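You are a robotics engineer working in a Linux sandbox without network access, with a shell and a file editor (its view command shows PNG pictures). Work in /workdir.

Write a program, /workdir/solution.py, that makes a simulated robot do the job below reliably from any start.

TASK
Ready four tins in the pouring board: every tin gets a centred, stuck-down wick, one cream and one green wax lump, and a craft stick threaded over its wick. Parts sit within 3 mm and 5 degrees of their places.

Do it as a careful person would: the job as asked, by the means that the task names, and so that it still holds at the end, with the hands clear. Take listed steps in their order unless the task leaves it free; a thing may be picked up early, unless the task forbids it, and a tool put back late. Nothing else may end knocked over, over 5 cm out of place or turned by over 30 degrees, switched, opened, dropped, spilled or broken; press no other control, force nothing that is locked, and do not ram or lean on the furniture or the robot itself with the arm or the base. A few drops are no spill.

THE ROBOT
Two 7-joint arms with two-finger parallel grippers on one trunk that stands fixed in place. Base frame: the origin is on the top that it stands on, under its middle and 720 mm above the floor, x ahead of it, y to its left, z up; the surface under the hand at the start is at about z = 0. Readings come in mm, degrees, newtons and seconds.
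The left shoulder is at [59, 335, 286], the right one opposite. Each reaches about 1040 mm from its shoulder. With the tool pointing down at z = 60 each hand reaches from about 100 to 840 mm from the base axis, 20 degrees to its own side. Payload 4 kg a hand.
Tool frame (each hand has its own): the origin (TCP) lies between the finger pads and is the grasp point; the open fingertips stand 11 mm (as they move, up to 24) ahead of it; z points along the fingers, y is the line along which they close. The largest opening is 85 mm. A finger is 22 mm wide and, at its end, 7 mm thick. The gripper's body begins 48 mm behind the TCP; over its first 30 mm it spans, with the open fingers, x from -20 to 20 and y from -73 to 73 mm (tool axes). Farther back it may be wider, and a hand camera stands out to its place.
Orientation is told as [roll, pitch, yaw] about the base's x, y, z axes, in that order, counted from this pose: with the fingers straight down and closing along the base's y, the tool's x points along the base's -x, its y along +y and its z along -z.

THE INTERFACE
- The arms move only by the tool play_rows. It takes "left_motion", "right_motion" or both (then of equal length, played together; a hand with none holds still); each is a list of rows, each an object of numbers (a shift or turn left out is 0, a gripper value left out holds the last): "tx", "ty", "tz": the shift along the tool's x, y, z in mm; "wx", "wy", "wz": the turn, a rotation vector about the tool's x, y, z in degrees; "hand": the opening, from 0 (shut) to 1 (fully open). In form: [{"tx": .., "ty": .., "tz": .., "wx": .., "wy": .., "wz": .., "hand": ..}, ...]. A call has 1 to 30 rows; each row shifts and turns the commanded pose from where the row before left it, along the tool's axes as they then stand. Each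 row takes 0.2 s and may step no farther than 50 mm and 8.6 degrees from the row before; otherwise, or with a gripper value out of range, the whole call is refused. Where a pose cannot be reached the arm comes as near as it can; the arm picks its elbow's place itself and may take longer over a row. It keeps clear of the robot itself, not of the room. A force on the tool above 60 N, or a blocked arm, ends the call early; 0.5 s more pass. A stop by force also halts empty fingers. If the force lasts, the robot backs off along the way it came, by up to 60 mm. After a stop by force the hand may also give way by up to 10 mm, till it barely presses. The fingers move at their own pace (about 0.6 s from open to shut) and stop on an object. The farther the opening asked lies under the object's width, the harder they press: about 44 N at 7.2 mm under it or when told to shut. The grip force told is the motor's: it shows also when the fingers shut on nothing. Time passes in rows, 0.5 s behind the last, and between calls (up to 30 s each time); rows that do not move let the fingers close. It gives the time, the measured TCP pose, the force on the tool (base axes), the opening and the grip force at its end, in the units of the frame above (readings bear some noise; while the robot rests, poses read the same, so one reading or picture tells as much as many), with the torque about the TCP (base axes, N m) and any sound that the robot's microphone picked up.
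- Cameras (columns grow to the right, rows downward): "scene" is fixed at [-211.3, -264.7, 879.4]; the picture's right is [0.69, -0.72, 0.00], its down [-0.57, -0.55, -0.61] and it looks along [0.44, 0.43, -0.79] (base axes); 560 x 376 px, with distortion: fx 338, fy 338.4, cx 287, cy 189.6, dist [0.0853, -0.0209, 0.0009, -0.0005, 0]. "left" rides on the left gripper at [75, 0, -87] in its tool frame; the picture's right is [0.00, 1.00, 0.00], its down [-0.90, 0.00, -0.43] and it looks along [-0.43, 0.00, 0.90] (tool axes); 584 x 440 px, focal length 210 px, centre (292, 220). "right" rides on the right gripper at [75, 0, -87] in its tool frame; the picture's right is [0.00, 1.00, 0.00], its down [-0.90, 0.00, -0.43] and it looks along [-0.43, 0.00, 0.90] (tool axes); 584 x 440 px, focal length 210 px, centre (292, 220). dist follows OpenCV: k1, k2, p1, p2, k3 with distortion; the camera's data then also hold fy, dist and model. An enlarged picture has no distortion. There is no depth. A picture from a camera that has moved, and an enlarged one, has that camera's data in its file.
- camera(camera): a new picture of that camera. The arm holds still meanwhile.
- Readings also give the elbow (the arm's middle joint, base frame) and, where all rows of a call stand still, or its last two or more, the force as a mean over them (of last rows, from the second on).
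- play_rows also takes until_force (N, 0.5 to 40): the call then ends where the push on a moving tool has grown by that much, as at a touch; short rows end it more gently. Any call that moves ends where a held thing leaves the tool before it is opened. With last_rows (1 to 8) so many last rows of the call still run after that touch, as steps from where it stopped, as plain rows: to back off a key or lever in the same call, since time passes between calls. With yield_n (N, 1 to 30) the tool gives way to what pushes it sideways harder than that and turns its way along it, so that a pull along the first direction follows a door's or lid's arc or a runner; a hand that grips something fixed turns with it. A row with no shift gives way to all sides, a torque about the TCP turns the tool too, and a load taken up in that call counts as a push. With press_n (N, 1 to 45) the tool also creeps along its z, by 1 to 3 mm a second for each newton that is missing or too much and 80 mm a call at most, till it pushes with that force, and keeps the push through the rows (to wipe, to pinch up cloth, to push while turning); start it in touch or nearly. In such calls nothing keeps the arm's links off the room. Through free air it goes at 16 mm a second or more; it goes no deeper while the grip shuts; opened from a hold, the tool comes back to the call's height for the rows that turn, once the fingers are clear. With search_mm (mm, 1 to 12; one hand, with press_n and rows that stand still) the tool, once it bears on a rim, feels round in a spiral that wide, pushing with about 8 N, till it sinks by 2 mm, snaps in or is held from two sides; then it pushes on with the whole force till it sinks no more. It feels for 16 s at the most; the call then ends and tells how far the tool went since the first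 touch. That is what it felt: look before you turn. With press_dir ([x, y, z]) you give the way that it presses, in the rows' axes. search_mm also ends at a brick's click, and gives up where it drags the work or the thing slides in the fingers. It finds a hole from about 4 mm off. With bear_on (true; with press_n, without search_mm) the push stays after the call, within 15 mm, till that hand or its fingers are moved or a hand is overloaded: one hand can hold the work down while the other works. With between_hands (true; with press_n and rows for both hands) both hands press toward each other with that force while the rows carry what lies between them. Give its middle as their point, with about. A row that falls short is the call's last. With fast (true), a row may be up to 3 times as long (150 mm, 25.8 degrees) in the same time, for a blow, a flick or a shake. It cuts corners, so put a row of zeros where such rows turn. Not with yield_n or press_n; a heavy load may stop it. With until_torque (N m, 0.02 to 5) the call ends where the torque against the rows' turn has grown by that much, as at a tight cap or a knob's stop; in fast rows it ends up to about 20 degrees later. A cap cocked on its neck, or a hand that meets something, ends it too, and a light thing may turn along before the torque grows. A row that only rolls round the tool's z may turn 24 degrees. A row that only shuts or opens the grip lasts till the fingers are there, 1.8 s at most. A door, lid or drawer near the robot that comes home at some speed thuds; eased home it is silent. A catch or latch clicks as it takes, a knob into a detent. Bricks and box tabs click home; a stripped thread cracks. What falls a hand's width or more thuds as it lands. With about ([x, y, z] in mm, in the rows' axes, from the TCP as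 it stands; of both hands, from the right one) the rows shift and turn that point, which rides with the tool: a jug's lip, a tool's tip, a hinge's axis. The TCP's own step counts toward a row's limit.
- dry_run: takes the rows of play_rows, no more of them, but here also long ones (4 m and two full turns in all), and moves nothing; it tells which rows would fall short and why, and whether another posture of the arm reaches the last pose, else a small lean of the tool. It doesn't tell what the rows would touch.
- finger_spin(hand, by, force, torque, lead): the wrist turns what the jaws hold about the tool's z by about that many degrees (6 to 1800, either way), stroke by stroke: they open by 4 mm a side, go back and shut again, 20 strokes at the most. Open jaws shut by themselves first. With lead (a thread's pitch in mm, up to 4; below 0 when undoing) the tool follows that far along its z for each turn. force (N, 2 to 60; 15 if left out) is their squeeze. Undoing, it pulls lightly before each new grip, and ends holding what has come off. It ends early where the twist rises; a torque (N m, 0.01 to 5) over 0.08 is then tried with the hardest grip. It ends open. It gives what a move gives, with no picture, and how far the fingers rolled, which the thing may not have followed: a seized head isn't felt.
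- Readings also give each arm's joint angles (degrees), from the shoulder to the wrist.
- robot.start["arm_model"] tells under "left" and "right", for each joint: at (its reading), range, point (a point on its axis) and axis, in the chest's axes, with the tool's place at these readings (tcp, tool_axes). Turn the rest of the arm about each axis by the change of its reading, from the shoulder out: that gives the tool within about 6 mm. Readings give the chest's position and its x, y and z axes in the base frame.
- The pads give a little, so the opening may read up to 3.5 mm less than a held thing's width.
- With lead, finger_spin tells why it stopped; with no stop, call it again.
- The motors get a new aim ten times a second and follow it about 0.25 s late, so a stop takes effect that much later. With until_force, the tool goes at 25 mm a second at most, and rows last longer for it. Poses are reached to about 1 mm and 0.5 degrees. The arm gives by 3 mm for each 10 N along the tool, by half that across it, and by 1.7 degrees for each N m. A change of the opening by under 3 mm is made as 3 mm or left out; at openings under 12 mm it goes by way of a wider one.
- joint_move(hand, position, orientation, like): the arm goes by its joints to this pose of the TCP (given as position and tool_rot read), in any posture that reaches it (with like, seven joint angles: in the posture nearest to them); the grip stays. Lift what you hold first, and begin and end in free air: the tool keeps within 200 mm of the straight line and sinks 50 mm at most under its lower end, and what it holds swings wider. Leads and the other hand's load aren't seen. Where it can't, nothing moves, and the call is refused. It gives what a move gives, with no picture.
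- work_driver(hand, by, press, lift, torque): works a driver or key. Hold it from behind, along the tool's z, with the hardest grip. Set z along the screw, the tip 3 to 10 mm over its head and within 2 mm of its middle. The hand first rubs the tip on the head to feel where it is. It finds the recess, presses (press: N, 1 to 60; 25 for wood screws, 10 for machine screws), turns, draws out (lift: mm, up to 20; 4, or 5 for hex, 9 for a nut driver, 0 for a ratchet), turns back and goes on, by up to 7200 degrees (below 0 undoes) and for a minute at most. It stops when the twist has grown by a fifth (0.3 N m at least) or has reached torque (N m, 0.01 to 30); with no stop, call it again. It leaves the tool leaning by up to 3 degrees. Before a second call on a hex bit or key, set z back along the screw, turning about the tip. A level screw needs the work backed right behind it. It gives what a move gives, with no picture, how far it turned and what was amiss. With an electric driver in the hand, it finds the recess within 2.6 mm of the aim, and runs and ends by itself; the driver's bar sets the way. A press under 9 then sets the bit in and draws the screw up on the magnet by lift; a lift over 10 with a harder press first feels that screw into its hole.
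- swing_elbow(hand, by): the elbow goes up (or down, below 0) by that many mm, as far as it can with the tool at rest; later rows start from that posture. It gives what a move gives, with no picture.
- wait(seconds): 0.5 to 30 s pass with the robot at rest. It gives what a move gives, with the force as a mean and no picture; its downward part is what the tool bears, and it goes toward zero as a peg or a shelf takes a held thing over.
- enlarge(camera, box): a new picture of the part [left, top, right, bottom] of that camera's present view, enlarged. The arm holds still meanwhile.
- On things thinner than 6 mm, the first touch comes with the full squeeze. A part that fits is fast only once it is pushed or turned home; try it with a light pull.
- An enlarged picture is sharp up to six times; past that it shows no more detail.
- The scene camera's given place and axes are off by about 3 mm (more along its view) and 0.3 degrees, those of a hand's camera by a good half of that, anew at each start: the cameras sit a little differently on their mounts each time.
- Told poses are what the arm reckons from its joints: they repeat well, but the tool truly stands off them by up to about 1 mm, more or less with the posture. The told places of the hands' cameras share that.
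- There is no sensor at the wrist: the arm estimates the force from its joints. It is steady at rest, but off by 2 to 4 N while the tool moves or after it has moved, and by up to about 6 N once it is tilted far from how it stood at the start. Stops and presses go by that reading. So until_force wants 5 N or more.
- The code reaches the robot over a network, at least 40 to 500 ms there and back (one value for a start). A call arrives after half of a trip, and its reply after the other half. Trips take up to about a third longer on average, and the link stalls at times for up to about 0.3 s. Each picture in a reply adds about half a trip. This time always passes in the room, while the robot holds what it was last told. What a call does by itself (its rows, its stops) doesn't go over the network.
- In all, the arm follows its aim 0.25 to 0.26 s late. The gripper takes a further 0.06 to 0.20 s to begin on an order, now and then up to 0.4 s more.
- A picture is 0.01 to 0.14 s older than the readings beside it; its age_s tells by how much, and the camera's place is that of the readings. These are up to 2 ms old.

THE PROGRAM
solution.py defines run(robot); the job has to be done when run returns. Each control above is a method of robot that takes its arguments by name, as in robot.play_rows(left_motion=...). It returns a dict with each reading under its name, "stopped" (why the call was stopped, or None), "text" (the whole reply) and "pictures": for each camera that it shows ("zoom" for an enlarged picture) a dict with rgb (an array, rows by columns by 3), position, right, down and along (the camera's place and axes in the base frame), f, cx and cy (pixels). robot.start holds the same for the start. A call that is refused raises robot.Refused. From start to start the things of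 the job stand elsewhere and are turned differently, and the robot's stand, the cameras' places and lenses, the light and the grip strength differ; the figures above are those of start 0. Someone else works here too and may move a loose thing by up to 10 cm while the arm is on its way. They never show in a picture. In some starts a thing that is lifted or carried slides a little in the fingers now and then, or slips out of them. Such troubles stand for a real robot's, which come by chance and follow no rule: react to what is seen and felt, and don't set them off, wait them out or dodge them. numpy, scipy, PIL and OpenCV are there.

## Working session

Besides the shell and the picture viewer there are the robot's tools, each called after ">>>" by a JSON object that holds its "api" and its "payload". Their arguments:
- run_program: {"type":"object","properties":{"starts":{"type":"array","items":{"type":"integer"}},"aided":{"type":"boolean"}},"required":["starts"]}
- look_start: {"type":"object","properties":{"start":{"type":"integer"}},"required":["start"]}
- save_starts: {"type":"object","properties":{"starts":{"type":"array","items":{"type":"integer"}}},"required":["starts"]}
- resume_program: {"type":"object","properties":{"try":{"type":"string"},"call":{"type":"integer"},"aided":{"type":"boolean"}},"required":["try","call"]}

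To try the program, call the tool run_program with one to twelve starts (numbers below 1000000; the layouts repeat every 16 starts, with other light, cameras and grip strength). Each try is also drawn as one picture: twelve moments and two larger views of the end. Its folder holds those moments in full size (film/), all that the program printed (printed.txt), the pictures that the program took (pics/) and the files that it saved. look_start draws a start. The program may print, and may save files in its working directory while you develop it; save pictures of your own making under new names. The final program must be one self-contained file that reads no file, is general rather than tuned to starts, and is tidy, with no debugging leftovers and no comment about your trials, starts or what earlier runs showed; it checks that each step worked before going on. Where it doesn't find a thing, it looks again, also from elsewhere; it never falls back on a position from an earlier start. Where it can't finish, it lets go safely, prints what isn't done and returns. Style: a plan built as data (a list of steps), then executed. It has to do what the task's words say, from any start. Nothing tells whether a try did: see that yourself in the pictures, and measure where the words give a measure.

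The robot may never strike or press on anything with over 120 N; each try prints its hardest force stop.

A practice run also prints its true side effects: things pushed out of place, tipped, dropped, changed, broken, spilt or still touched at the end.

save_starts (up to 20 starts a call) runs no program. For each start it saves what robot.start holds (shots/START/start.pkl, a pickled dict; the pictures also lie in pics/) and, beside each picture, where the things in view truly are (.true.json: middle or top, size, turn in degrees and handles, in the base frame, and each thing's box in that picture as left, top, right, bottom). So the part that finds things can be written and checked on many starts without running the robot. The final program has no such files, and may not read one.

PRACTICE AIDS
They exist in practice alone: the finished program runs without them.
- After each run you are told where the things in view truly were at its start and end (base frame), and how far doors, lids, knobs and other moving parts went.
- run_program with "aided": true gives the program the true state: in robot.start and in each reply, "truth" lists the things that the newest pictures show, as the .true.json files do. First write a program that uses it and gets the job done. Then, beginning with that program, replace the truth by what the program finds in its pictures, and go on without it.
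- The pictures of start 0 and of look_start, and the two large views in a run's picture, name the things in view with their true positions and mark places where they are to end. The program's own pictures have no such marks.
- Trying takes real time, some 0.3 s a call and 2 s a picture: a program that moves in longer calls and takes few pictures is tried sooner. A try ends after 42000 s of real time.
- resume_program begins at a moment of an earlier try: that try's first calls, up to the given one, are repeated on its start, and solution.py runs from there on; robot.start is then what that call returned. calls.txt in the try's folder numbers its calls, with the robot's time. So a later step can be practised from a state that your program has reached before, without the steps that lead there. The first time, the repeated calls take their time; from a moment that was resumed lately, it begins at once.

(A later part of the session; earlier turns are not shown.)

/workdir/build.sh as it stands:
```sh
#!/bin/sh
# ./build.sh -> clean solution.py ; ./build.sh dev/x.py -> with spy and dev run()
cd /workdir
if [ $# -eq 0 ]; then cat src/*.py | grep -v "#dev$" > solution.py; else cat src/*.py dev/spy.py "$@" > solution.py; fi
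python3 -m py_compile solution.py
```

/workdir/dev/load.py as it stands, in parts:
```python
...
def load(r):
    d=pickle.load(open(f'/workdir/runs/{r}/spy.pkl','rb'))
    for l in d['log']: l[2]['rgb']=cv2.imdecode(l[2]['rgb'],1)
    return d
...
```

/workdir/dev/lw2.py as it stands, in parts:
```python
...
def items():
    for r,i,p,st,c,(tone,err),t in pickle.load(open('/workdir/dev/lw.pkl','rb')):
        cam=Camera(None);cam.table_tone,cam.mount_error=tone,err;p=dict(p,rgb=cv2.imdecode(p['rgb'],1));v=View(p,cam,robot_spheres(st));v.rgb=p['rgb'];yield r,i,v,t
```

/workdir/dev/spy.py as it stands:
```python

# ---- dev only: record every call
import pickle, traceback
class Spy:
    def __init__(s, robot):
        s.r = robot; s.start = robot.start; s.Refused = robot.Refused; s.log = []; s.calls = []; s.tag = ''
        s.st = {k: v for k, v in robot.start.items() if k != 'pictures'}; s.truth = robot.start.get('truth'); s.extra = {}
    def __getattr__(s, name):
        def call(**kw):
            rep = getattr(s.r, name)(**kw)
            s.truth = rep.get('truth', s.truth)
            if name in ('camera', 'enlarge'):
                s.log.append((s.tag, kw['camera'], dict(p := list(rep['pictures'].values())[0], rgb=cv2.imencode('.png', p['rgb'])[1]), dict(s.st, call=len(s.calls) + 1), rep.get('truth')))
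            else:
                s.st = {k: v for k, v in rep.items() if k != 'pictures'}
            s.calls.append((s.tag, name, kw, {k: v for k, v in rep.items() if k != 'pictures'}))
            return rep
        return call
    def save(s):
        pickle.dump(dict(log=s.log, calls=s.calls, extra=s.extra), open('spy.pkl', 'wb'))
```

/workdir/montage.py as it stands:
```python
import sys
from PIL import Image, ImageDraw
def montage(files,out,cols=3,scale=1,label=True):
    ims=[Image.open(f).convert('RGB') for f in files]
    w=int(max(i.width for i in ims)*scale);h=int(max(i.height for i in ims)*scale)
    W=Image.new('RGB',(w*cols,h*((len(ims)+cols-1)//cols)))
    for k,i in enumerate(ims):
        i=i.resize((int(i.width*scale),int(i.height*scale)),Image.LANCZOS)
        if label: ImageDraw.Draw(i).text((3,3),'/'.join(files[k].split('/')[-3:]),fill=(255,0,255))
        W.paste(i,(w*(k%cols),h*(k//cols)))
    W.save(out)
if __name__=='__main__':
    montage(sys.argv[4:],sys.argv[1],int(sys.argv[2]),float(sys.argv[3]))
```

```bash
cd /workdir; cat dev/full.py dev/inject.py dev/o.py dev/sub.py dev/t2.sh dev/show.py | cut -c1-200; ls pics | head -50
```

```text
NAMES={'pouring board':BOARD,'small gold tin':TIN,'sticky-footed wick':WICK,'soy wax lump':CREAM,'green wax lump':GREEN,'drilled craft stick':STICK}
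ALL=(*FORMS,UPTURNED_TIN)
np.set_printoptions(precision=1,suppress=True,linewidth=200)
def run(robot):
    import builtins
    spy=Spy(robot);lines=[];spy.extra['states']={}
    def log(*a): lines.append(f'[{len(spy.calls)} {spy.st["time"]:.0f}s] '+' '.join(map(str,a)))
    globals()["print"]=lambda *a:log("!!" if ":" in str(a[0]) else " ",*a)
    def wrap(name,after):
        f=getattr(Job,name)
        def g(self,*a,**k):
            r=f(self,*a,**k);after(self,r,*a);return r
        setattr(Job,name,g)
    wrap('measure',lambda j,r,t,*v:(len(v)>1 or not r) and log('  measure',len(v),r,ALL.index(t.kind),getattr(t,'trials',''),twist_of(t.pose),np.int32(np.array(j.supports)*100),'TRUE'*(not r and any(N
    wrap('pick_up',lambda j,r,t,*a:log('  took',t.arm.side,'cost',round(t.cost),'grip',t.grip.cost,'open',t.arm.opening,'inhand',twist_of(t.grip.tool@j.in_hand)) or setattr(j,'g',t.grip))
    wrap('check_hold',lambda j,r,*a:log('  hold',j.slide,round(j.held.support,2)))
    wrap('look_into',lambda j,r,*a:log('  board',twist_of(j.board.pose)[[0,1,5]],np.int32(np.array(j.supports)*100)))
    wrap('search',lambda j,r,*a:log('  found',[sum(t.kind is k for t in j.room.things) for k in (BOARD,*ALL)]))
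    job=Job(spy);plan=make_plan();first=0;failed=set()
    if 'RESUME' in globals():
        first,state=RESUME[0],pickle.loads(RESUME[1]);r=job.room
        r.table,r.half_size,fx,th,arms=state;r.fixtures=ROBOT_POSTS+[Block(*b) for b in fx if b[3]>40];r.things=[Thing((BOARD,*ALL)[k],p,1.,s) for k,p,s in th]
        for a,(rest,tone,err,cal) in zip(job.arms,arms): a.rest=rest;a.camera.table_tone=tone;a.camera.mount_error=err;a.camera.calibrated=cal
    if 'before' in globals(): plan=before(job,spy,log,plan) or plan
    try:
        for i,step in list(enumerate(plan))[first:globals().get('LAST',99)]:
            r=job.room
            spy.extra['states'][i]=(len(spy.calls),pickle.dumps((r.table,r.half_size,[tuple(b) for b in r.fixtures],[((BOARD,*ALL).index(t.kind),t.pose,t.slot) for t in r.things],[(a.rest,a.camera.tab
            spy.tag=f'{i:02d} {step.name}';log(spy.tag);
            if step.needs in failed or not job.perform(step): failed.add(step.name);log('FAILED',step.name)
            if sum('!!' in l for l in lines)>globals().get('PATIENCE',30): break
        if 'after' in globals(): spy.tag='after';after(job,spy,log)
    except Exception: log(traceback.format_exc());builtins.print("CRASH")
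    for a in job.arms: spy.extra[a.side]=(a.camera.table_tone,a.camera.mount_error);log(a.side,np.round(a.camera.mount_error,2).tolist())
    open('log.txt','w').write('\n'.join(lines)+'\n');spy.save()
PATIENCE=60;LAST=29
def before(job,spy,log,plan):
    rng=np.random.default_rng(int(spy.start['pictures']['scene']['rgb'].astype(int).sum()));count=Counter()
    when={k:rng.integers(1,5) for k in globals().get('DROP',KINDS)};N={v:k for k,v in NAMES.items()};old=Job.come_over
    def come_over(self,arm,handling,slot,grip):
        if self.holder:
            kind=self.held.kind;count[kind]+=1
            if kind in when and (count[kind] in TIMES if "TIMES" in globals() else count[kind]==when[kind]):
                a=arm.aim;b=(self.place_of(handling,slot)[:3,3]-a[:3,3])*[1,1,0];u=unit(b)
                for _ in range(50):
                    s=max(0,rng.uniform(-.3,1))*length(b);step=rng.uniform(8,25) if s else 1
                    if block_gaps(np.r_[(a[:3,3]+u*(s+2*step))*[1,1,0],0][None],[self.board.block()])>globals().get('OFF',25): break
                arm.load_width=0
                with suppress(Trouble): arm.move((pose(*u*s)@raised(a,8),max(8,step)),(pose(*u*(s+3*step))@raised(a,12),step,HANDLING[kind].open_to))
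                trail=arm.trail;arm.grip(HANDLING[kind].open_to);arm.trail=trail
                log('DROP',kind.name,arm.tool[:3,3],round(s));raise Dropped('injected')
        return old(self,arm,handling,slot,grip)
    Job.come_over=come_over
DROP=(TIN,);TIMES=(1,3,6);LAST=9
def sub(f,a,b,n=1):
    f=f if '/' in f else [g for g in __import__('glob').glob(f'/workdir/src/{f}*')][0]
    s=open(f).read();assert a in s,(f,a);open(f,'w').write(s.replace(a,b,n))
def cut(f,a,b,new):
    f=f if '/' in f else [g for g in __import__('glob').glob(f'/workdir/src/{f}*')][0]
    s=open(f).read();i=s.index(a);k=s.index(b,i+1) if b else len(s);open(f,'w').write(s[:i]+new+s[k:])
#!/bin/sh
/workdir/dev/tr.sh $1 | sed -E 's/ (is not where it was seen)/ NW/; s/ does not lie as it was seen/ NL/; s/ +found \[.*\]/ found/; s/tin [1-4], //; s/: injected/ DROP/; s/[a-z ]+: the / /' | cut -c1-9
grep -c FAILED /workdir/runs/$1*/log.txt | sed 's/.*start//; s/.log.txt//' | tr '\n' ' '
# python3 dev/show.py scale run:call,call ...   (picture taken at or just before that call)
exec(open('/workdir/dev/load.py').read())
ims=[];sc=float(sys.argv[1])
for a in sys.argv[2:]:
    r,cs=a.split(':');d=pickle.load(open(glob.glob(f'/workdir/runs/{r.replace("_","_start")}/spy.pkl')[0],'rb'))
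    for c in map(int,cs.split(',')):
        i=max(i for i,l in enumerate(d['log']) if l[3]['call']<=c);l=d['log'][i]
        im=cv2.resize(cv2.imdecode(l[2]['rgb'],1),None,fx=sc,fy=sc,interpolation=cv2.INTER_AREA)
        cv2.putText(im,f'{r} c{l[3]["call"]} i{i}',(4,14),0,.5,(255,0,0),1);ims.append(im)
save(ims,W=1800)
m.png
m2.png
scenes0.png
scenes1.png
```

>>> {"api": "look_start", "payload": {"start": 4}}

```text
time: 0.0
left_position: [404.0, 474.8, 331.3]
left_tool_rot: [0.0, 0.0, 0.0]
left_contact_force: [0.0, 0.0, 0.0]
left_torque: [0.0, 0.0, 0.0]
left_opening: 85.1
left_finger_force: 0.0
left_joint angles: [9.6, 9.6, 39.3, 93.3, -6.2, 79.3, -149.6]
left_elbow: [134.0, 323.9, 700.1]
right_position: [376.2, 7.3, 313.8]
right_tool_rot: [0.0, 0.0, 0.1]
right_contact_force: [0.0, 0.0, 0.0]
right_torque: [0.0, 0.0, 0.0]
right_opening: 85.1
right_finger_force: 0.1
right_joint angles: [47.3, 21.3, 1.0, 78.7, -0.4, 80.0, 133.8]
right_elbow: [167.9, -221.0, 677.9]
chest position: [-0.1, 0.0, 285.8]
chest axes: [[1.0, 0.0, 0.0], [0.0, 1.0, 0.0], [0.0, 0.0, 1.0]]
head pan, tilt: [20.7, 61.4]
pictures: runs/048_start4/pics/000_scene.png, runs/048_start4/pics/000_right.png, runs/048_start4/pics/000_left.png
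```

```bash
cd /workdir; ls shots | head -5; ls shots/4 shots/4/pics; python3 - <<'E' | cut -c1-600 | head -30
import json,glob
for f in glob.glob('shots/4/pics/*scene.true.json'):
    d=json.load(open(f))
    print(type(d), len(d))
    for t in (d if isinstance(d,list) else d.items()):
        print(t)
        
E
```

```text
0
1
10
11
12
shots/4:
pics
start.pkl

shots/4/pics:
000_left.json
000_left.png
000_left.true.json
000_right.json
000_right.png
000_right.true.json
000_scene.json
000_scene.png
000_scene.true.json
<class 'dict'> 2
('time_s', 0.0)
('things', [{'name': 'pouring board', 'centre': [268.0, 118.0, 9.0], 'size': [320.0, 90.0, 17.0], 'yaw': 30.0, 'tilt': 0, 'foot_top_z': [0.0, 17.0], 'box': [279, 165, 320, 250]}, {'name': 'sticky-footed wick', 'centre': [240.0, -114.0, 37.0], 'size': [15.0, 15.0, 67.0], 'yaw': 5.0, 'tilt': 0, 'foot_top_z': [4.0, 71.0], 'box': [357, 226, 366, 236]}, {'name': 'soy wax lump', 'centre': [501.0, 192.0, 9.0], 'size': [16.0, 16.0, 17.0], 'yaw': 107.0, 'tilt': 0, 'foot_top_z': [0.0, 17.0], 'box': [297, 147, 301, 152]}, {'name': 'green wax lump', 'centre': [303.0, 642.0, 9.0], 'size': [16.0, 16.0, 17.0
```

```bash
cd /workdir; python3 - <<'E'
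import cv2,numpy as np
ims=[cv2.imread(f'runs/048_start4/pics/000_{n}.png') for n in ('scene','left','right')]
h=max(i.shape[0] for i in ims)
ims=[cv2.copyMakeBorder(i,0,h-i.shape[0],0,0,cv2.BORDER_CONSTANT) for i in ims]
cv2.imwrite('pics/m.png',np.hstack(ims))
print([i.shape for i in ims])
import json,glob
for s in range(16):
    for c in ('scene','left','right'):
        d=json.load(open(f'shots/{s}/pics/000_{c}.true.json'))
        b=[t for t in d['things'] if t['name']=='pouring board']
        if b: print(s,b[0]['centre'],b[0]['yaw'],[k for k in d if k not in('things','time_s')]);break
E
find runs -name '*.png' | grep -v film.png | head -30
```

```text
[(440, 560, 3), (440, 584, 3), (440, 584, 3)]
0 [521.0, 112.0, 9.0] -15.0 []
1 [393.0, 220.0, 9.0] -30.0 []
2 [272.0, 374.0, 9.0] 48.0 []
3 [254.0, 109.0, 9.0] 174.0 []
4 [268.0, 118.0, 9.0] 30.0 []
5 [456.0, 387.0, 9.0] 31.0 []
6 [270.0, 11.0, 9.0] -79.0 []
7 [514.0, 52.0, 9.0] -37.0 []
8 [319.0, 97.0, 9.0] -95.0 []
9 [310.0, 293.0, 9.0] -90.0 []
10 [325.0, 199.0, 9.0] -86.0 []
11 [278.0, 37.0, 9.0] -5.0 []
12 [400.0, 31.0, 9.0] -175.0 []
13 [427.0, 279.0, 9.0] -18.0 []
14 [503.0, 129.0, 9.0] -57.0 []
15 [403.0, 174.0, 9.0] -55.0 []
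runs/048_start4/pics/000_scene.png
runs/048_start4/pics/000_left.png
runs/048_start4/pics/000_right.png
runs/003_start12/pics/000_scene.png
```

View /workdir/pics/m.png

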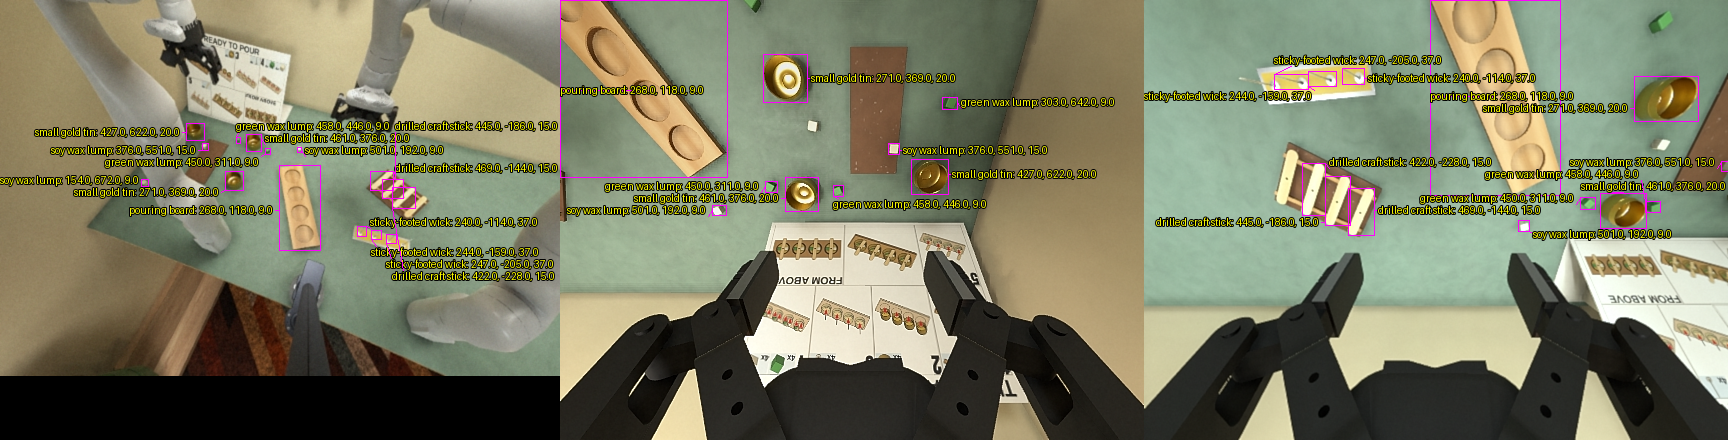

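```bash
cd /workdir; cat > solution.py <<'E'
import cv2
def run(robot):
    for i,b in enumerate(([205,222,295,282],[190,215,440,390],[248,285,320,340],[178,290,258,350],[350,220,420,272],[280,222,365,280])):
        p=robot.enlarge(camera="left",box=b)["pictures"]["zoom"]["rgb"]
        cv2.imwrite(f"card{i}.png",p[::-1,::-1,::-1])
E
```

```text
(no output)
```

>>> {"api": "run_program", "payload": {"starts": [4], "aided": true}}

```text
start 4: the program ran to its end; ended at 3 s after 6 calls; force stops 0; side effects: none; picture: runs/049_start4/film.png
truly, at the start (base frame, mm): pouring board middle [268.0, 118.0, 9.0], turned 30.0 degrees; sticky-footed wick middle [240.0, -114.0, 37.0], turned 5.0 degrees; soy wax lump middle [501.0, 192.0, 9.0], turned 107.0 degrees; green wax lump middle [303.0, 642.0, 9.0], turned -104.0 degrees; drilled craft stick middle [469.0, -144.0, 15.0], turned -119.0 degrees; small gold tin middle [461.0, 376.0, 20.0], turned 91.0 degrees; sticky-footed wick middle [244.0, -159.0, 37.0], turned 5.0 degrees; soy wax lump middle [154.0, 672.0, 9.0], turned -15.0 degrees; green wax lump middle [458.0, 446.0, 9.0], turned -68.0 degrees; drilled craft stick middle [445.0, -186.0, 15.0], turned -119.0 degrees; small gold tin middle [271.0, 369.0, 20.0], turned 113.0 degrees; sticky-footed wick middle [247.0, -205.0, 37.0], turned 5.0 degrees; soy wax lump middle [376.0, 551.0, 15.0], turned -92.0 degrees; green wax lump middle [450.0, 311.0, 9.0], turned 58.0 degrees; drilled craft stick middle [422.0, -228.0, 15.0], turned -119.0 degrees; small gold tin middle [427.0, 622.0, 20.0], turned -131.0 degrees
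truly, at the end (base frame, mm): pouring board middle [268.0, 118.0, 9.0], turned 30.0 degrees; sticky-footed wick middle [240.0, -114.0, 37.0], turned 5.0 degrees; soy wax lump middle [501.0, 192.0, 9.0], turned 107.0 degrees; green wax lump middle [303.0, 642.0, 9.0], turned -104.0 degrees; drilled craft stick middle [469.0, -144.0, 15.0], turned -119.0 degrees; small gold tin middle [461.0, 376.0, 20.0], turned 91.0 degrees; sticky-footed wick middle [244.0, -159.0, 37.0], turned 5.0 degrees; soy wax lump middle [154.0, 672.0, 9.0], turned -15.0 degrees; green wax lump middle [458.0, 446.0, 9.0], turned -68.0 degrees; drilled craft stick middle [445.0, -186.0, 15.0], turned -119.0 degrees; small gold tin middle [271.0, 369.0, 20.0], turned 113.0 degrees; sticky-footed wick middle [247.0, -205.0, 37.0], turned 5.0 degrees; soy wax lump middle [376.0, 551.0, 15.0], turned -92.0 degrees; green wax lump middle [450.0, 311.0, 9.0], turned 58.0 degrees; drilled craft stick middle [422.0, -228.0, 15.0], turned -119.0 degrees; small gold tin middle [427.0, 622.0, 20.0], turned -131.0 degrees
```

```bash
cd /workdir; ./build.sh; d=$(ls -d runs/049*); ls $d; python3 montage.py pics/m.png 3 1 $d/card*.png
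```

```text
calls.txt
card0.png
card1.png
card2.png
card3.png
card4.png
card5.png
film
film.png
pics
printed.txt
solution.py
```

View /workdir/pics/m.png

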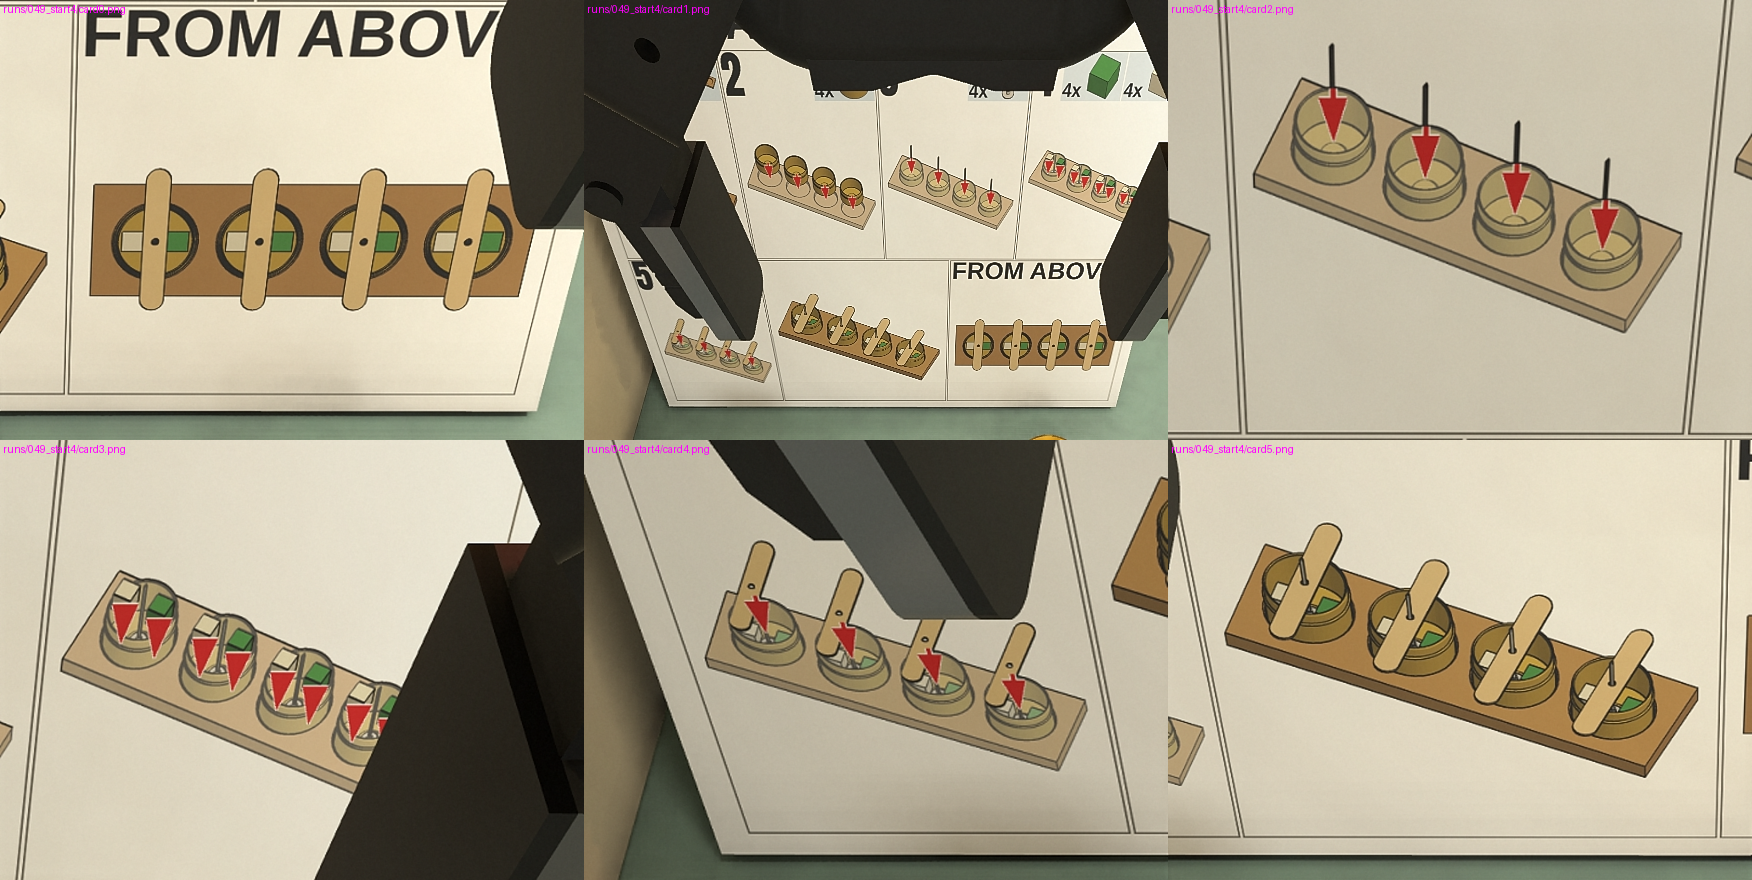

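```bash
cd /workdir; python3 - <<'E' | cut -c1-200
import json,glob
for s in range(16):
    b=l=None
    for f in glob.glob('shots/*/pics/*.true.json'):
        if int(f.split('/')[1])%16!=s: continue
        for t in json.load(open(f))['things']:
            if t['name']=='pouring board': b=t
            if 'leaflet' in t['name']: l=t
    print(s,b['yaw'],l and (l['centre'],l['yaw']))
E
cat dev/load.py dev/spy.py dev/tilt.py dev/res.py | cut -c1-260; ls -la runs/*/spy.pkl | awk '{print $5,$9}' | tail -40
```

```text
0 -15.0 None
1 -30.0 None
2 48.0 None
3 174.0 None
4 30.0 None
5 31.0 None
6 -79.0 None
7 -37.0 None
8 -95.0 None
9 -90.0 None
10 -86.0 None
11 -5.0 None
12 -175.0 None
13 -18.0 None
14 -57.0 None
15 -55.0 None
import glob,pickle,sys,json,os
sys.path.insert(0,'/workdir/dev')
from an import save
for _f in sorted(glob.glob('/workdir/src/[0-8]*.py')): exec(compile(open(_f).read(),_f,'exec'))
np.set_printoptions(precision=2,suppress=True,linewidth=200)
def robot_spheres(st):
    out=[]
    for h in ('left','right'):
        out.append(Linkage(h).spheres(np.array(st[h+'_joint angles'])[None],hand_spheres(min(85,st[h+'_opening'])))[0])
    return np.vstack(out)
def draw_block(im,b,cells,col):
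    T=pose(b.x,b.y,0,b.yaw);hx,hy=b.half_x+b.radius,b.half_y+b.radius
    P=carry(T,[(hx,hy,0),(-hx,hy,0),(-hx,-hy,0),(hx,-hy,0)]);c=cells[1,0,0]-cells[0,0,0]
    cv2.polylines(im,[np.int32(np.round((P[:,1::-1]-cells[0,0,1::-1])/c))],True,col,1)
def load(r):
    d=pickle.load(open(f'/workdir/runs/{r}/spy.pkl','rb'))
    for l in d['log']: l[2]['rgb']=cv2.imdecode(l[2]['rgb'],1)
    return d
def views(d,tag=None,cams=None):
    if 'cams' not in d:
        d['cams']={h:Camera(None) for h in ('left','right')}
        for h,c in d['cams'].items():
            V=[View(p,c,robot_spheres(st)) for t,cc,p,st,tr in d['log'] if cc==h and t=='map']
            if V: c.learn_table_tone(V)
            if h in d['extra']: c.table_tone,c.mount_error=d['extra'][h]
    out=[]
    for i,(t,c,p,st,tr) in enumerate(d['log']):
        if tag is None or (tag in t if isinstance(tag,str) else i in tag):
            v=View(p,d['cams'][c],robot_spheres(st));v.rgb=p['rgb'];v.st=st;v.truth=tr;v.tag=t;v.i=i;v.side=c
            r,pi,y=st[c+'_tool_rot'];v.tool=pose(*st[c+'_position'],y,pi,r)@TOLD_ZERO;out.append(v)
    return out
def overlay(v,things,im=None,col=(255,0,255),label=True):
    im=v.rgb.copy() if im is None else im
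    for t in things:
        for cl,_ in t.kind.parts:
            P,_n=outline(v,t.pose,cl);px=v.pixels(carry(t.pose,P))
            for u in px[::max(1,len(px)//60)]: cv2.circle(im,tuple(np.int32(np.clip(u,-999,999)*8)),6,col,-1,cv2.LINE_AA,3)
        if label: cv2.putText(im,f'{t.kind.name[0]}{t.support*100:.0f}',tuple(np.int32(np.clip(px.max(0),10,[540,430]))),0,.4,(0,0,255),1)
    return im
def job_at(r,step,call=None):
    d=pickle.load(open(f'/workdir/runs/{r}/spy.pkl','rb'));n,s=d['extra']['states'][step];st={}
    for c in d['calls'][:call or n]: st.update(c[3])
    class R: start=st
    job=Job(R);r=job.room
    r.table,r.half_size,fx,th,arms=pickle.loads(s);r.fixtures=ROBOT_POSTS+[Block(*b) for b in fx if b[3]>40];r.things=[Thing((BOARD,*FORMS,UPTURNED_TIN)[k],p,1.,s) for k,p,s in th]
    for a,(rest,tone,err,cal) in zip(job.arms,arms): a.rest=rest;a.camera.table_tone=tone;a.camera.mount_error=err;a.camera.calibrated=cal
    return job

# ---- dev only: record every call
import pickle, traceback
class Spy:
    def __init__(s, robot):
        s.r = robot; s.start = robot.start; s.Refused = robot.Refused; s.log = []; s.calls = []; s.tag = ''
        s.st = {k: v for k, v in robot.start.items() if k != 'pictures'}; s.truth = robot.start.get('truth'); s.extra = {}
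    def __getattr__(s, name):
        def call(**kw):
            rep = getattr(s.r, name)(**kw)
            s.truth = rep.get('truth', s.truth)
            if name in ('camera', 'enlarge'):
                s.log.append((s.tag, kw['camera'], dict(p := list(rep['pictures'].values())[0], rgb=cv2.imencode('.png', p['rgb'])[1]), dict(s.st, call=len(s.calls) + 1), rep.get('truth')))
            else:
                s.st = {k: v for k, v in rep.items() if k != 'pictures'}
            s.calls.append((s.tag, name, kw, {k: v for k, v in rep.items() if k != 'pictures'}))
            return rep
        return call
    def save(s):
        pickle.dump(dict(log=s.log, calls=s.calls, extra=s.extra), open('spy.pkl', 'wb'))
def after(job,spy,log):
    B=job.board.pose;best=None
    spy.tag='final'
    for x,yaw in ((-80,0),(80,180)):
        o=min(((a,*job.viewpoint(a,carry(B,(x,0,0)),215,heading(B)+yaw,[0,-30,30],0)) for a in job.arms),key=lambda o:o[1]+150*o[0].resting)
        if o[2] is not None: o[0].travel(*o[2:]);o[0].camera.take()
    spy.tag='after'
    for arm in job.arms:
        for slot in (1,2):
            for turn in (45,135,225,315):
                for sg in (1,-1):
                    g=B@pose(SLOTS[slot],0,38,turn)@FINGERS_DOWN;P=B@pose(z=130)
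                    way=[raised(g,90),g,raised(g,110)]+[P@pose(roll=sg*a)@inverse(P)@raised(g,110) for a in (20,40,60)]
                    Q=np.array([arm.linkage.postures(t)[0] for t in way])
                    if np.isfinite(Q).all() and np.abs(np.diff(Q,axis=0)).max()<45 and arm.clearance(Q,hand_spheres(60),arm.partner.body(arm.partner.rest),job.room.things).min()>5:
                        c=awkwardness(Q).max()+100*arm.resting
                        if best is None or c<best[0]: best=(c,arm,way,Q[0])
    if best is None: return log('TILT not found')
    _,arm,way,q=best
    arm.grip(68);arm.travel(way[0],q);arm.move((way[1],10));arm.grip(50)
    arm.move((way[2],8));arm.move(*[(t,8) for t in way[3:]]);spy.wait(seconds=3)
    arm.move(*[(t,8) for t in way[4:1:-1]]);arm.move((raised(way[1],1),8));arm.grip(68);arm.move((way[0],10))
    out=[]
    for s in range(4):
        v=job.look_into(arm,s,arm.aim);c=job.place_of(HANDLING[STICK],s)
        at,su=max((fit_level(STICK.parts,c@pose(x,0),v,8) for x in (0,-8,8,-16,16,-22,22)),key=lambda r:r[1])
        T=[t for t in spy.truth or [] if 'footed' in t['name'] and length((t['centre']-c[:3,3])[:2])<33]
        out.append((round(float(length((T[0]['centre']-c[:3,3])[:2])),1),T[0]['tilt']) if T else ('stick',round(apart(at,c),1),round(float(su),2)))
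    log('TILT found',out)
    arm.retire()
# python3 dev/res.py 027_65 step [first [last]] > dev/r.py ; ./build.sh dev/full.py dev/r.py ; prints call number to stderr
exec(open('/workdir/dev/load.py').read())
r=sys.argv[1].replace("_","_start");d=load(r);a=list(map(int,sys.argv[2:]));n,s=d['extra']['states'][a[0]]
print(f'RESUME=({a[1] if len(a)>1 else a[0]},{s!r})');print(n,file=sys.stderr)
if len(a)>2: print(f'LAST={a[2]}')
T,H=pickle.loads(s)[:2];m=bare_table(views(d,range(6)),grid_of(T,*H,10.0))
print(f'def bare_table(v,c): return np.unpackbits(np.frombuffer({np.packbits(m).tobytes()!r},np.uint8))[:{m.size}].reshape({m.shape})')
13624296 runs/023_start44/spy.pkl
18351177 runs/023_start53/spy.pkl
40167838 runs/025_start64/spy.pkl
28539378 runs/025_start65/spy.pkl
14625154 runs/025_start67/spy.pkl
10322837 runs/025_start68/spy.pkl
20502657 runs/026_start65/spy.pkl
20070027 runs/027_start71/spy.pkl
3349338 runs/028_start65/spy.pkl
2018063 runs/029_start65/spy.pkl
10443962 runs/030_start65/spy.pkl
13371483 runs/032_start65/spy.pkl
22890383 runs/033_start65/spy.pkl
39576417 runs/037_start102/spy.pkl
33033103 runs/037_start109/spy.pkl
39401313 runs/039_start104/spy.pkl
26469596 runs/041_start0/spy.pkl
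30374831 runs/041_start3/spy.pkl
34313828 runs/045_start136/spy.pkl
31092128 runs/045_start142/spy.pkl
35136345 runs/045_start143/spy.pkl
36234683 runs/045_start146/spy.pkl
30702408 runs/045_start149/spy.pkl
```

```bash
cd /workdir; head -c 600 runs/047_start210/calls.txt; echo; grep -c "slipped out" runs/*/log.txt runs/04[67]*/printed.txt | grep -v ':0'; grep -B2 "slipped out" runs/0[2-4]*/log.txt | grep -v '^--' | grep -v measure | cut -c1-150 | head -70
```

```text
1 1.8 s play_rows
2 4.2 s play_rows
3 7.2 s joint_move
4 7.4 s camera
5 11.7 s play_rows
6 11.8 s camera
7 16.2 s play_rows
8 16.3 s camera
9 17.6 s joint_move
10 17.7 s camera
11 22.1 s play_rows
12 22.2 s camera
13 26.5 s play_rows
14 26.7 s camera
15 28.8 s joint_move
16 31.7 s joint_move
17 31.8 s camera
18 32.2 s enlarge
19 33.7 s enlarge
20 33.9 s enlarge
21 37.8 s joint_move
22 38.0 s camera
23 38.3 s enlarge
24 40.1 s enlarge
25 47.8 s joint_move
26 48.0 s enlarge
27 49.5 s enlarge
28 53.7 s joint_move
29 53.8 s enlarge
30 55.7 s enlarge
31 60.0 s joint_move
32 60.1 s enlarge
33 61.7 s
runs/026_start68/log.txt:1
runs/027_start68/log.txt:1
runs/027_start70/log.txt:1
runs/034_start85/log.txt:1
runs/035_start82/log.txt:5
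runs/036_start85/log.txt:1
runs/036_start87/log.txt:1
runs/037_start104/log.txt:1
runs/040_start104/log.txt:1
runs/041_start0/log.txt:1
runs/041_start3/log.txt:2
runs/042_start114/log.txt:1
runs/043_start128/log.txt:1
runs/044_start129/log.txt:1
runs/044_start136/log.txt:2
runs/044_start138/log.txt:2
runs/044_start141/log.txt:3
runs/044_start142/log.txt:2
runs/045_start136/log.txt:2
runs/047_start210/printed.txt:1
runs/047_start214/printed.txt:1
runs/026_start68/log.txt-[32 82s] 01 tin 1 into the board
runs/026_start68/log.txt:[54 131s] !! tin 1 into the board: it slipped out of the fingers
runs/027_start68/log.txt-[200 404s] 10 wick in tin 2
runs/027_start68/log.txt:[212 429s] !! wick in tin 2: it slipped out of the fingers
runs/027_start70/log.txt-[97 218s]   took right cost 22 grip 0 open 58.5 inhand [ 0.4 -0.   0.1  0.1 -0.2  0.2]
runs/027_start70/log.txt:[98 221s] !! tin 2 set in: it slipped out of the fingers
runs/034_start85/log.txt-[625 1205s]   took left cost 17 grip 0.0 open 2.4 inhand [ 0.2 -0.  -0.3 -0.1 -0.  -0.1]
runs/034_start85/log.txt-[646 1242s] !! tin 4, wick: the board is not where it was seen
runs/034_start85/log.txt:[647 1252s] !! tin 4, wick: it slipped out of the fingers
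runs/035_start82/log.txt-[7 157s]   pressed [-0.3 -0.7 -0.2] [-2.2 -0.6 20.5] 45.6
runs/035_start82/log.txt-[8 159s]   pressed [-0.2 -0.6 -1.3] [-2.5 -1.4 32.9] 47.3
runs/035_start82/log.txt:[9 162s] !! tin 1, pressed home: it slipped out of the fingers
runs/035_start82/log.txt-[19 185s]   pressed [ 1.3 -5.9 -3.2] [ -1.7 -11.7  39.5] 48.8
runs/035_start82/log.txt-[20 187s]   pressed [ 1.3 -6.4 -3.6] [ -1.9 -13.1  47.2] 49.6
runs/035_start82/log.txt:[21 190s] !! tin 1, pressed home: it slipped out of the fingers
runs/035_start82/log.txt-[31 214s]   pressed [ 2.  -6.5 -5.9] [-2.3 -9.7 25. ] 50.8
runs/035_start82/log.txt-[32 216s]   pressed [ -0.   -9.7 -34.5] [ 0.5 -4.3  5.4] 49.1
runs/035_start82/log.txt:[33 217s] !! tin 1, pressed home: it slipped out of the fingers
runs/035_start82/log.txt-[518 945s]   pressed [-2.5 -0.6 -0.5] [-1.1 -1.  25.8] 44.9
runs/035_start82/log.txt-[519 947s]   pressed [-2.5 -0.9 -4.1] [-3.4  1.7 39.5] 57.1
runs/035_start82/log.txt:[520 949s] !! tin 3, pressed home: it slipped out of the fingers
runs/035_start82/log.txt-[534 970s]   pressed [-1.8 -0.7 -0.2] [ 0.4  0.6 23.1] 46.1
runs/035_start82/log.txt-[535 972s]   pressed [-2.1 -0.7 -0.6] [-1.7 -0.2 40.3] 46.8
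runs/035_start82/log.txt:[536 974s] !! tin 3, pressed home: it slipped out of the fingers
runs/036_start85/log.txt-[622 1185s]   took left cost 75 grip 0 open 18.0 inhand [-0.2 -0.  -0.7 -0.1 -0.1  0.2]
runs/036_start85/log.txt:[623 1187s] !! tin 4, stick: it slipped out of the fingers
runs/036_start87/log.txt-[160 242s]   took left cost 43 grip 0.0 open 58.7 inhand [-0.1 -0.  -0.4  0.   0.1  0.2]
runs/036_start87/log.txt:[161 244s] !! tin 4, set in: it slipped out of the fingers
runs/037_start104/log.txt-[153 314s] drop wick [239.  24.   4.] tilt 95 dist 30
runs/037_start104/log.txt:[169 336s] !! wick it slipped out of the fingers
runs/040_start104/log.txt-[1142 3204s]   took right cost 161 grip 0 open 18.1 inhand [-0.3 -0.  -2.2  0.2  0.1  0.1]
runs/040_start104/log.txt:[1145 3210s] !! tin 1, stick: it slipped out of the fingers
runs/041_start0/log.txt-[241 375s] == bear 16 grip 0
runs/041_start0/log.txt:[255 391s] fail it slipped out of the fingers
runs/041_start3/log.txt-[138 269s] == bear 5 grip 1
runs/041_start3/log.txt:[152 290s] fail it slipped out of the fingers
runs/041_start3/log.txt-[227 412s] == bear 16 grip 0
runs/041_start3/log.txt:[239 431s] fail it slipped out of the fingers
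runs/042_start114/log.txt-[810 1347s]   took right cost 347 grip 0 open 18.0 inhand [ 0.3 -0.  -1.1 -0.  -0.1  0.3]
runs/042_start114/log.txt-[812 1350s]   board [271.2 373.3  48.9] [97 81]
runs/042_start114/log.txt:[813 1354s] !! tin 1, stick: it slipped out of the fingers
runs/043_start128/log.txt-[285 530s] 11 tin 3, wick
runs/043_start128/log.txt:[298 557s] !! tin 3, wick: it slipped out of the fingers
runs/044_start129/log.txt-[219 357s] 10 tin 2, wick
runs/044_start129/log.txt:[231 377s] !! tin 2, wick: it slipped out of the fingers
runs/044_start136/log.txt-[294 532s]   took left cost 355 grip 250 open 58.0 inhand [-29.5   0.1  19.8   0.1  90.   -0.1]
runs/044_start136/log.txt:[295 539s] !! tin 4, set in: it slipped out of the fingers
runs/044_start136/log.txt-[398 713s] !! tin 4, set in: the tin was set down for a better grip
runs/044_start136/log.txt:[411 729s] !! tin 4, set in: it slipped out of the fingers
runs/044_start138/log.txt-[257 451s] 11 tin 3, wick
runs/044_start138/log.txt:[269 470s] !! tin 3, wick: it slipped out of the fingers
runs/044_start138/log.txt-[283 499s]   took left cost 266 grip 0.0 open 2.3 inhand [-0.1 -0.  -0.4  0.1  0.  -0.1]
runs/044_start138/log.txt:[284 500s] !! tin 3, wick: it slipped out of the fingers
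runs/044_start141/log.txt-[98 170s]   took left cost 345 grip 0.0 open 58.8 inhand [ 0.2 -0.   0.2 -0.  -0.   0.2]
runs/044_start141/log.txt:[99 173s] !! tin 2, set in: it slipped out of the fingers
runs/044_start141/log.txt-[329 557s]   took left cost 170 grip 0.0 open 2.3 inhand [-0.2 -0.  -0.  -0.  -0.2  0.2]
runs/044_start141/log.txt:[330 560s] !! tin 1, wick: it slipped out of the fingers
runs/044_start141/log.txt-[346 582s] !! tin 1, wick: injected
runs/044_start141/log.txt:[359 598s] !! tin 1, wick: it slipped out of the fingers
runs/044_start142/log.txt-[317 502s] !! tin 4, set in: the tin was set down for a better grip
runs/044_start142/log.txt:[329 519s] !! tin 4, set in: it slipped out of the fingers
runs/044_start142/log.txt-[423 676s] 11 tin 3, wick
runs/044_start142/log.txt:[435 697s] !! tin 3, wick: it slipped out of the fingers
runs/045_start136/log.txt-[89 190s]   took right cost 130 grip 0.0 open 58.4 inhand [ 0.3 -0.   0.2 -0.1 -0.2 -0.2]
runs/045_start136/log.txt:[90 191s] !! tin 1, set in: it slipped out of the fingers
runs/045_start136/log.txt-[175 341s]   found [1, 4, 4, 4, 4, 4, 0, 0, 0, 0, 0]
runs/045_start136/log.txt:[192 364s] !! tin 2, set in: it slipped out of the fingers
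```

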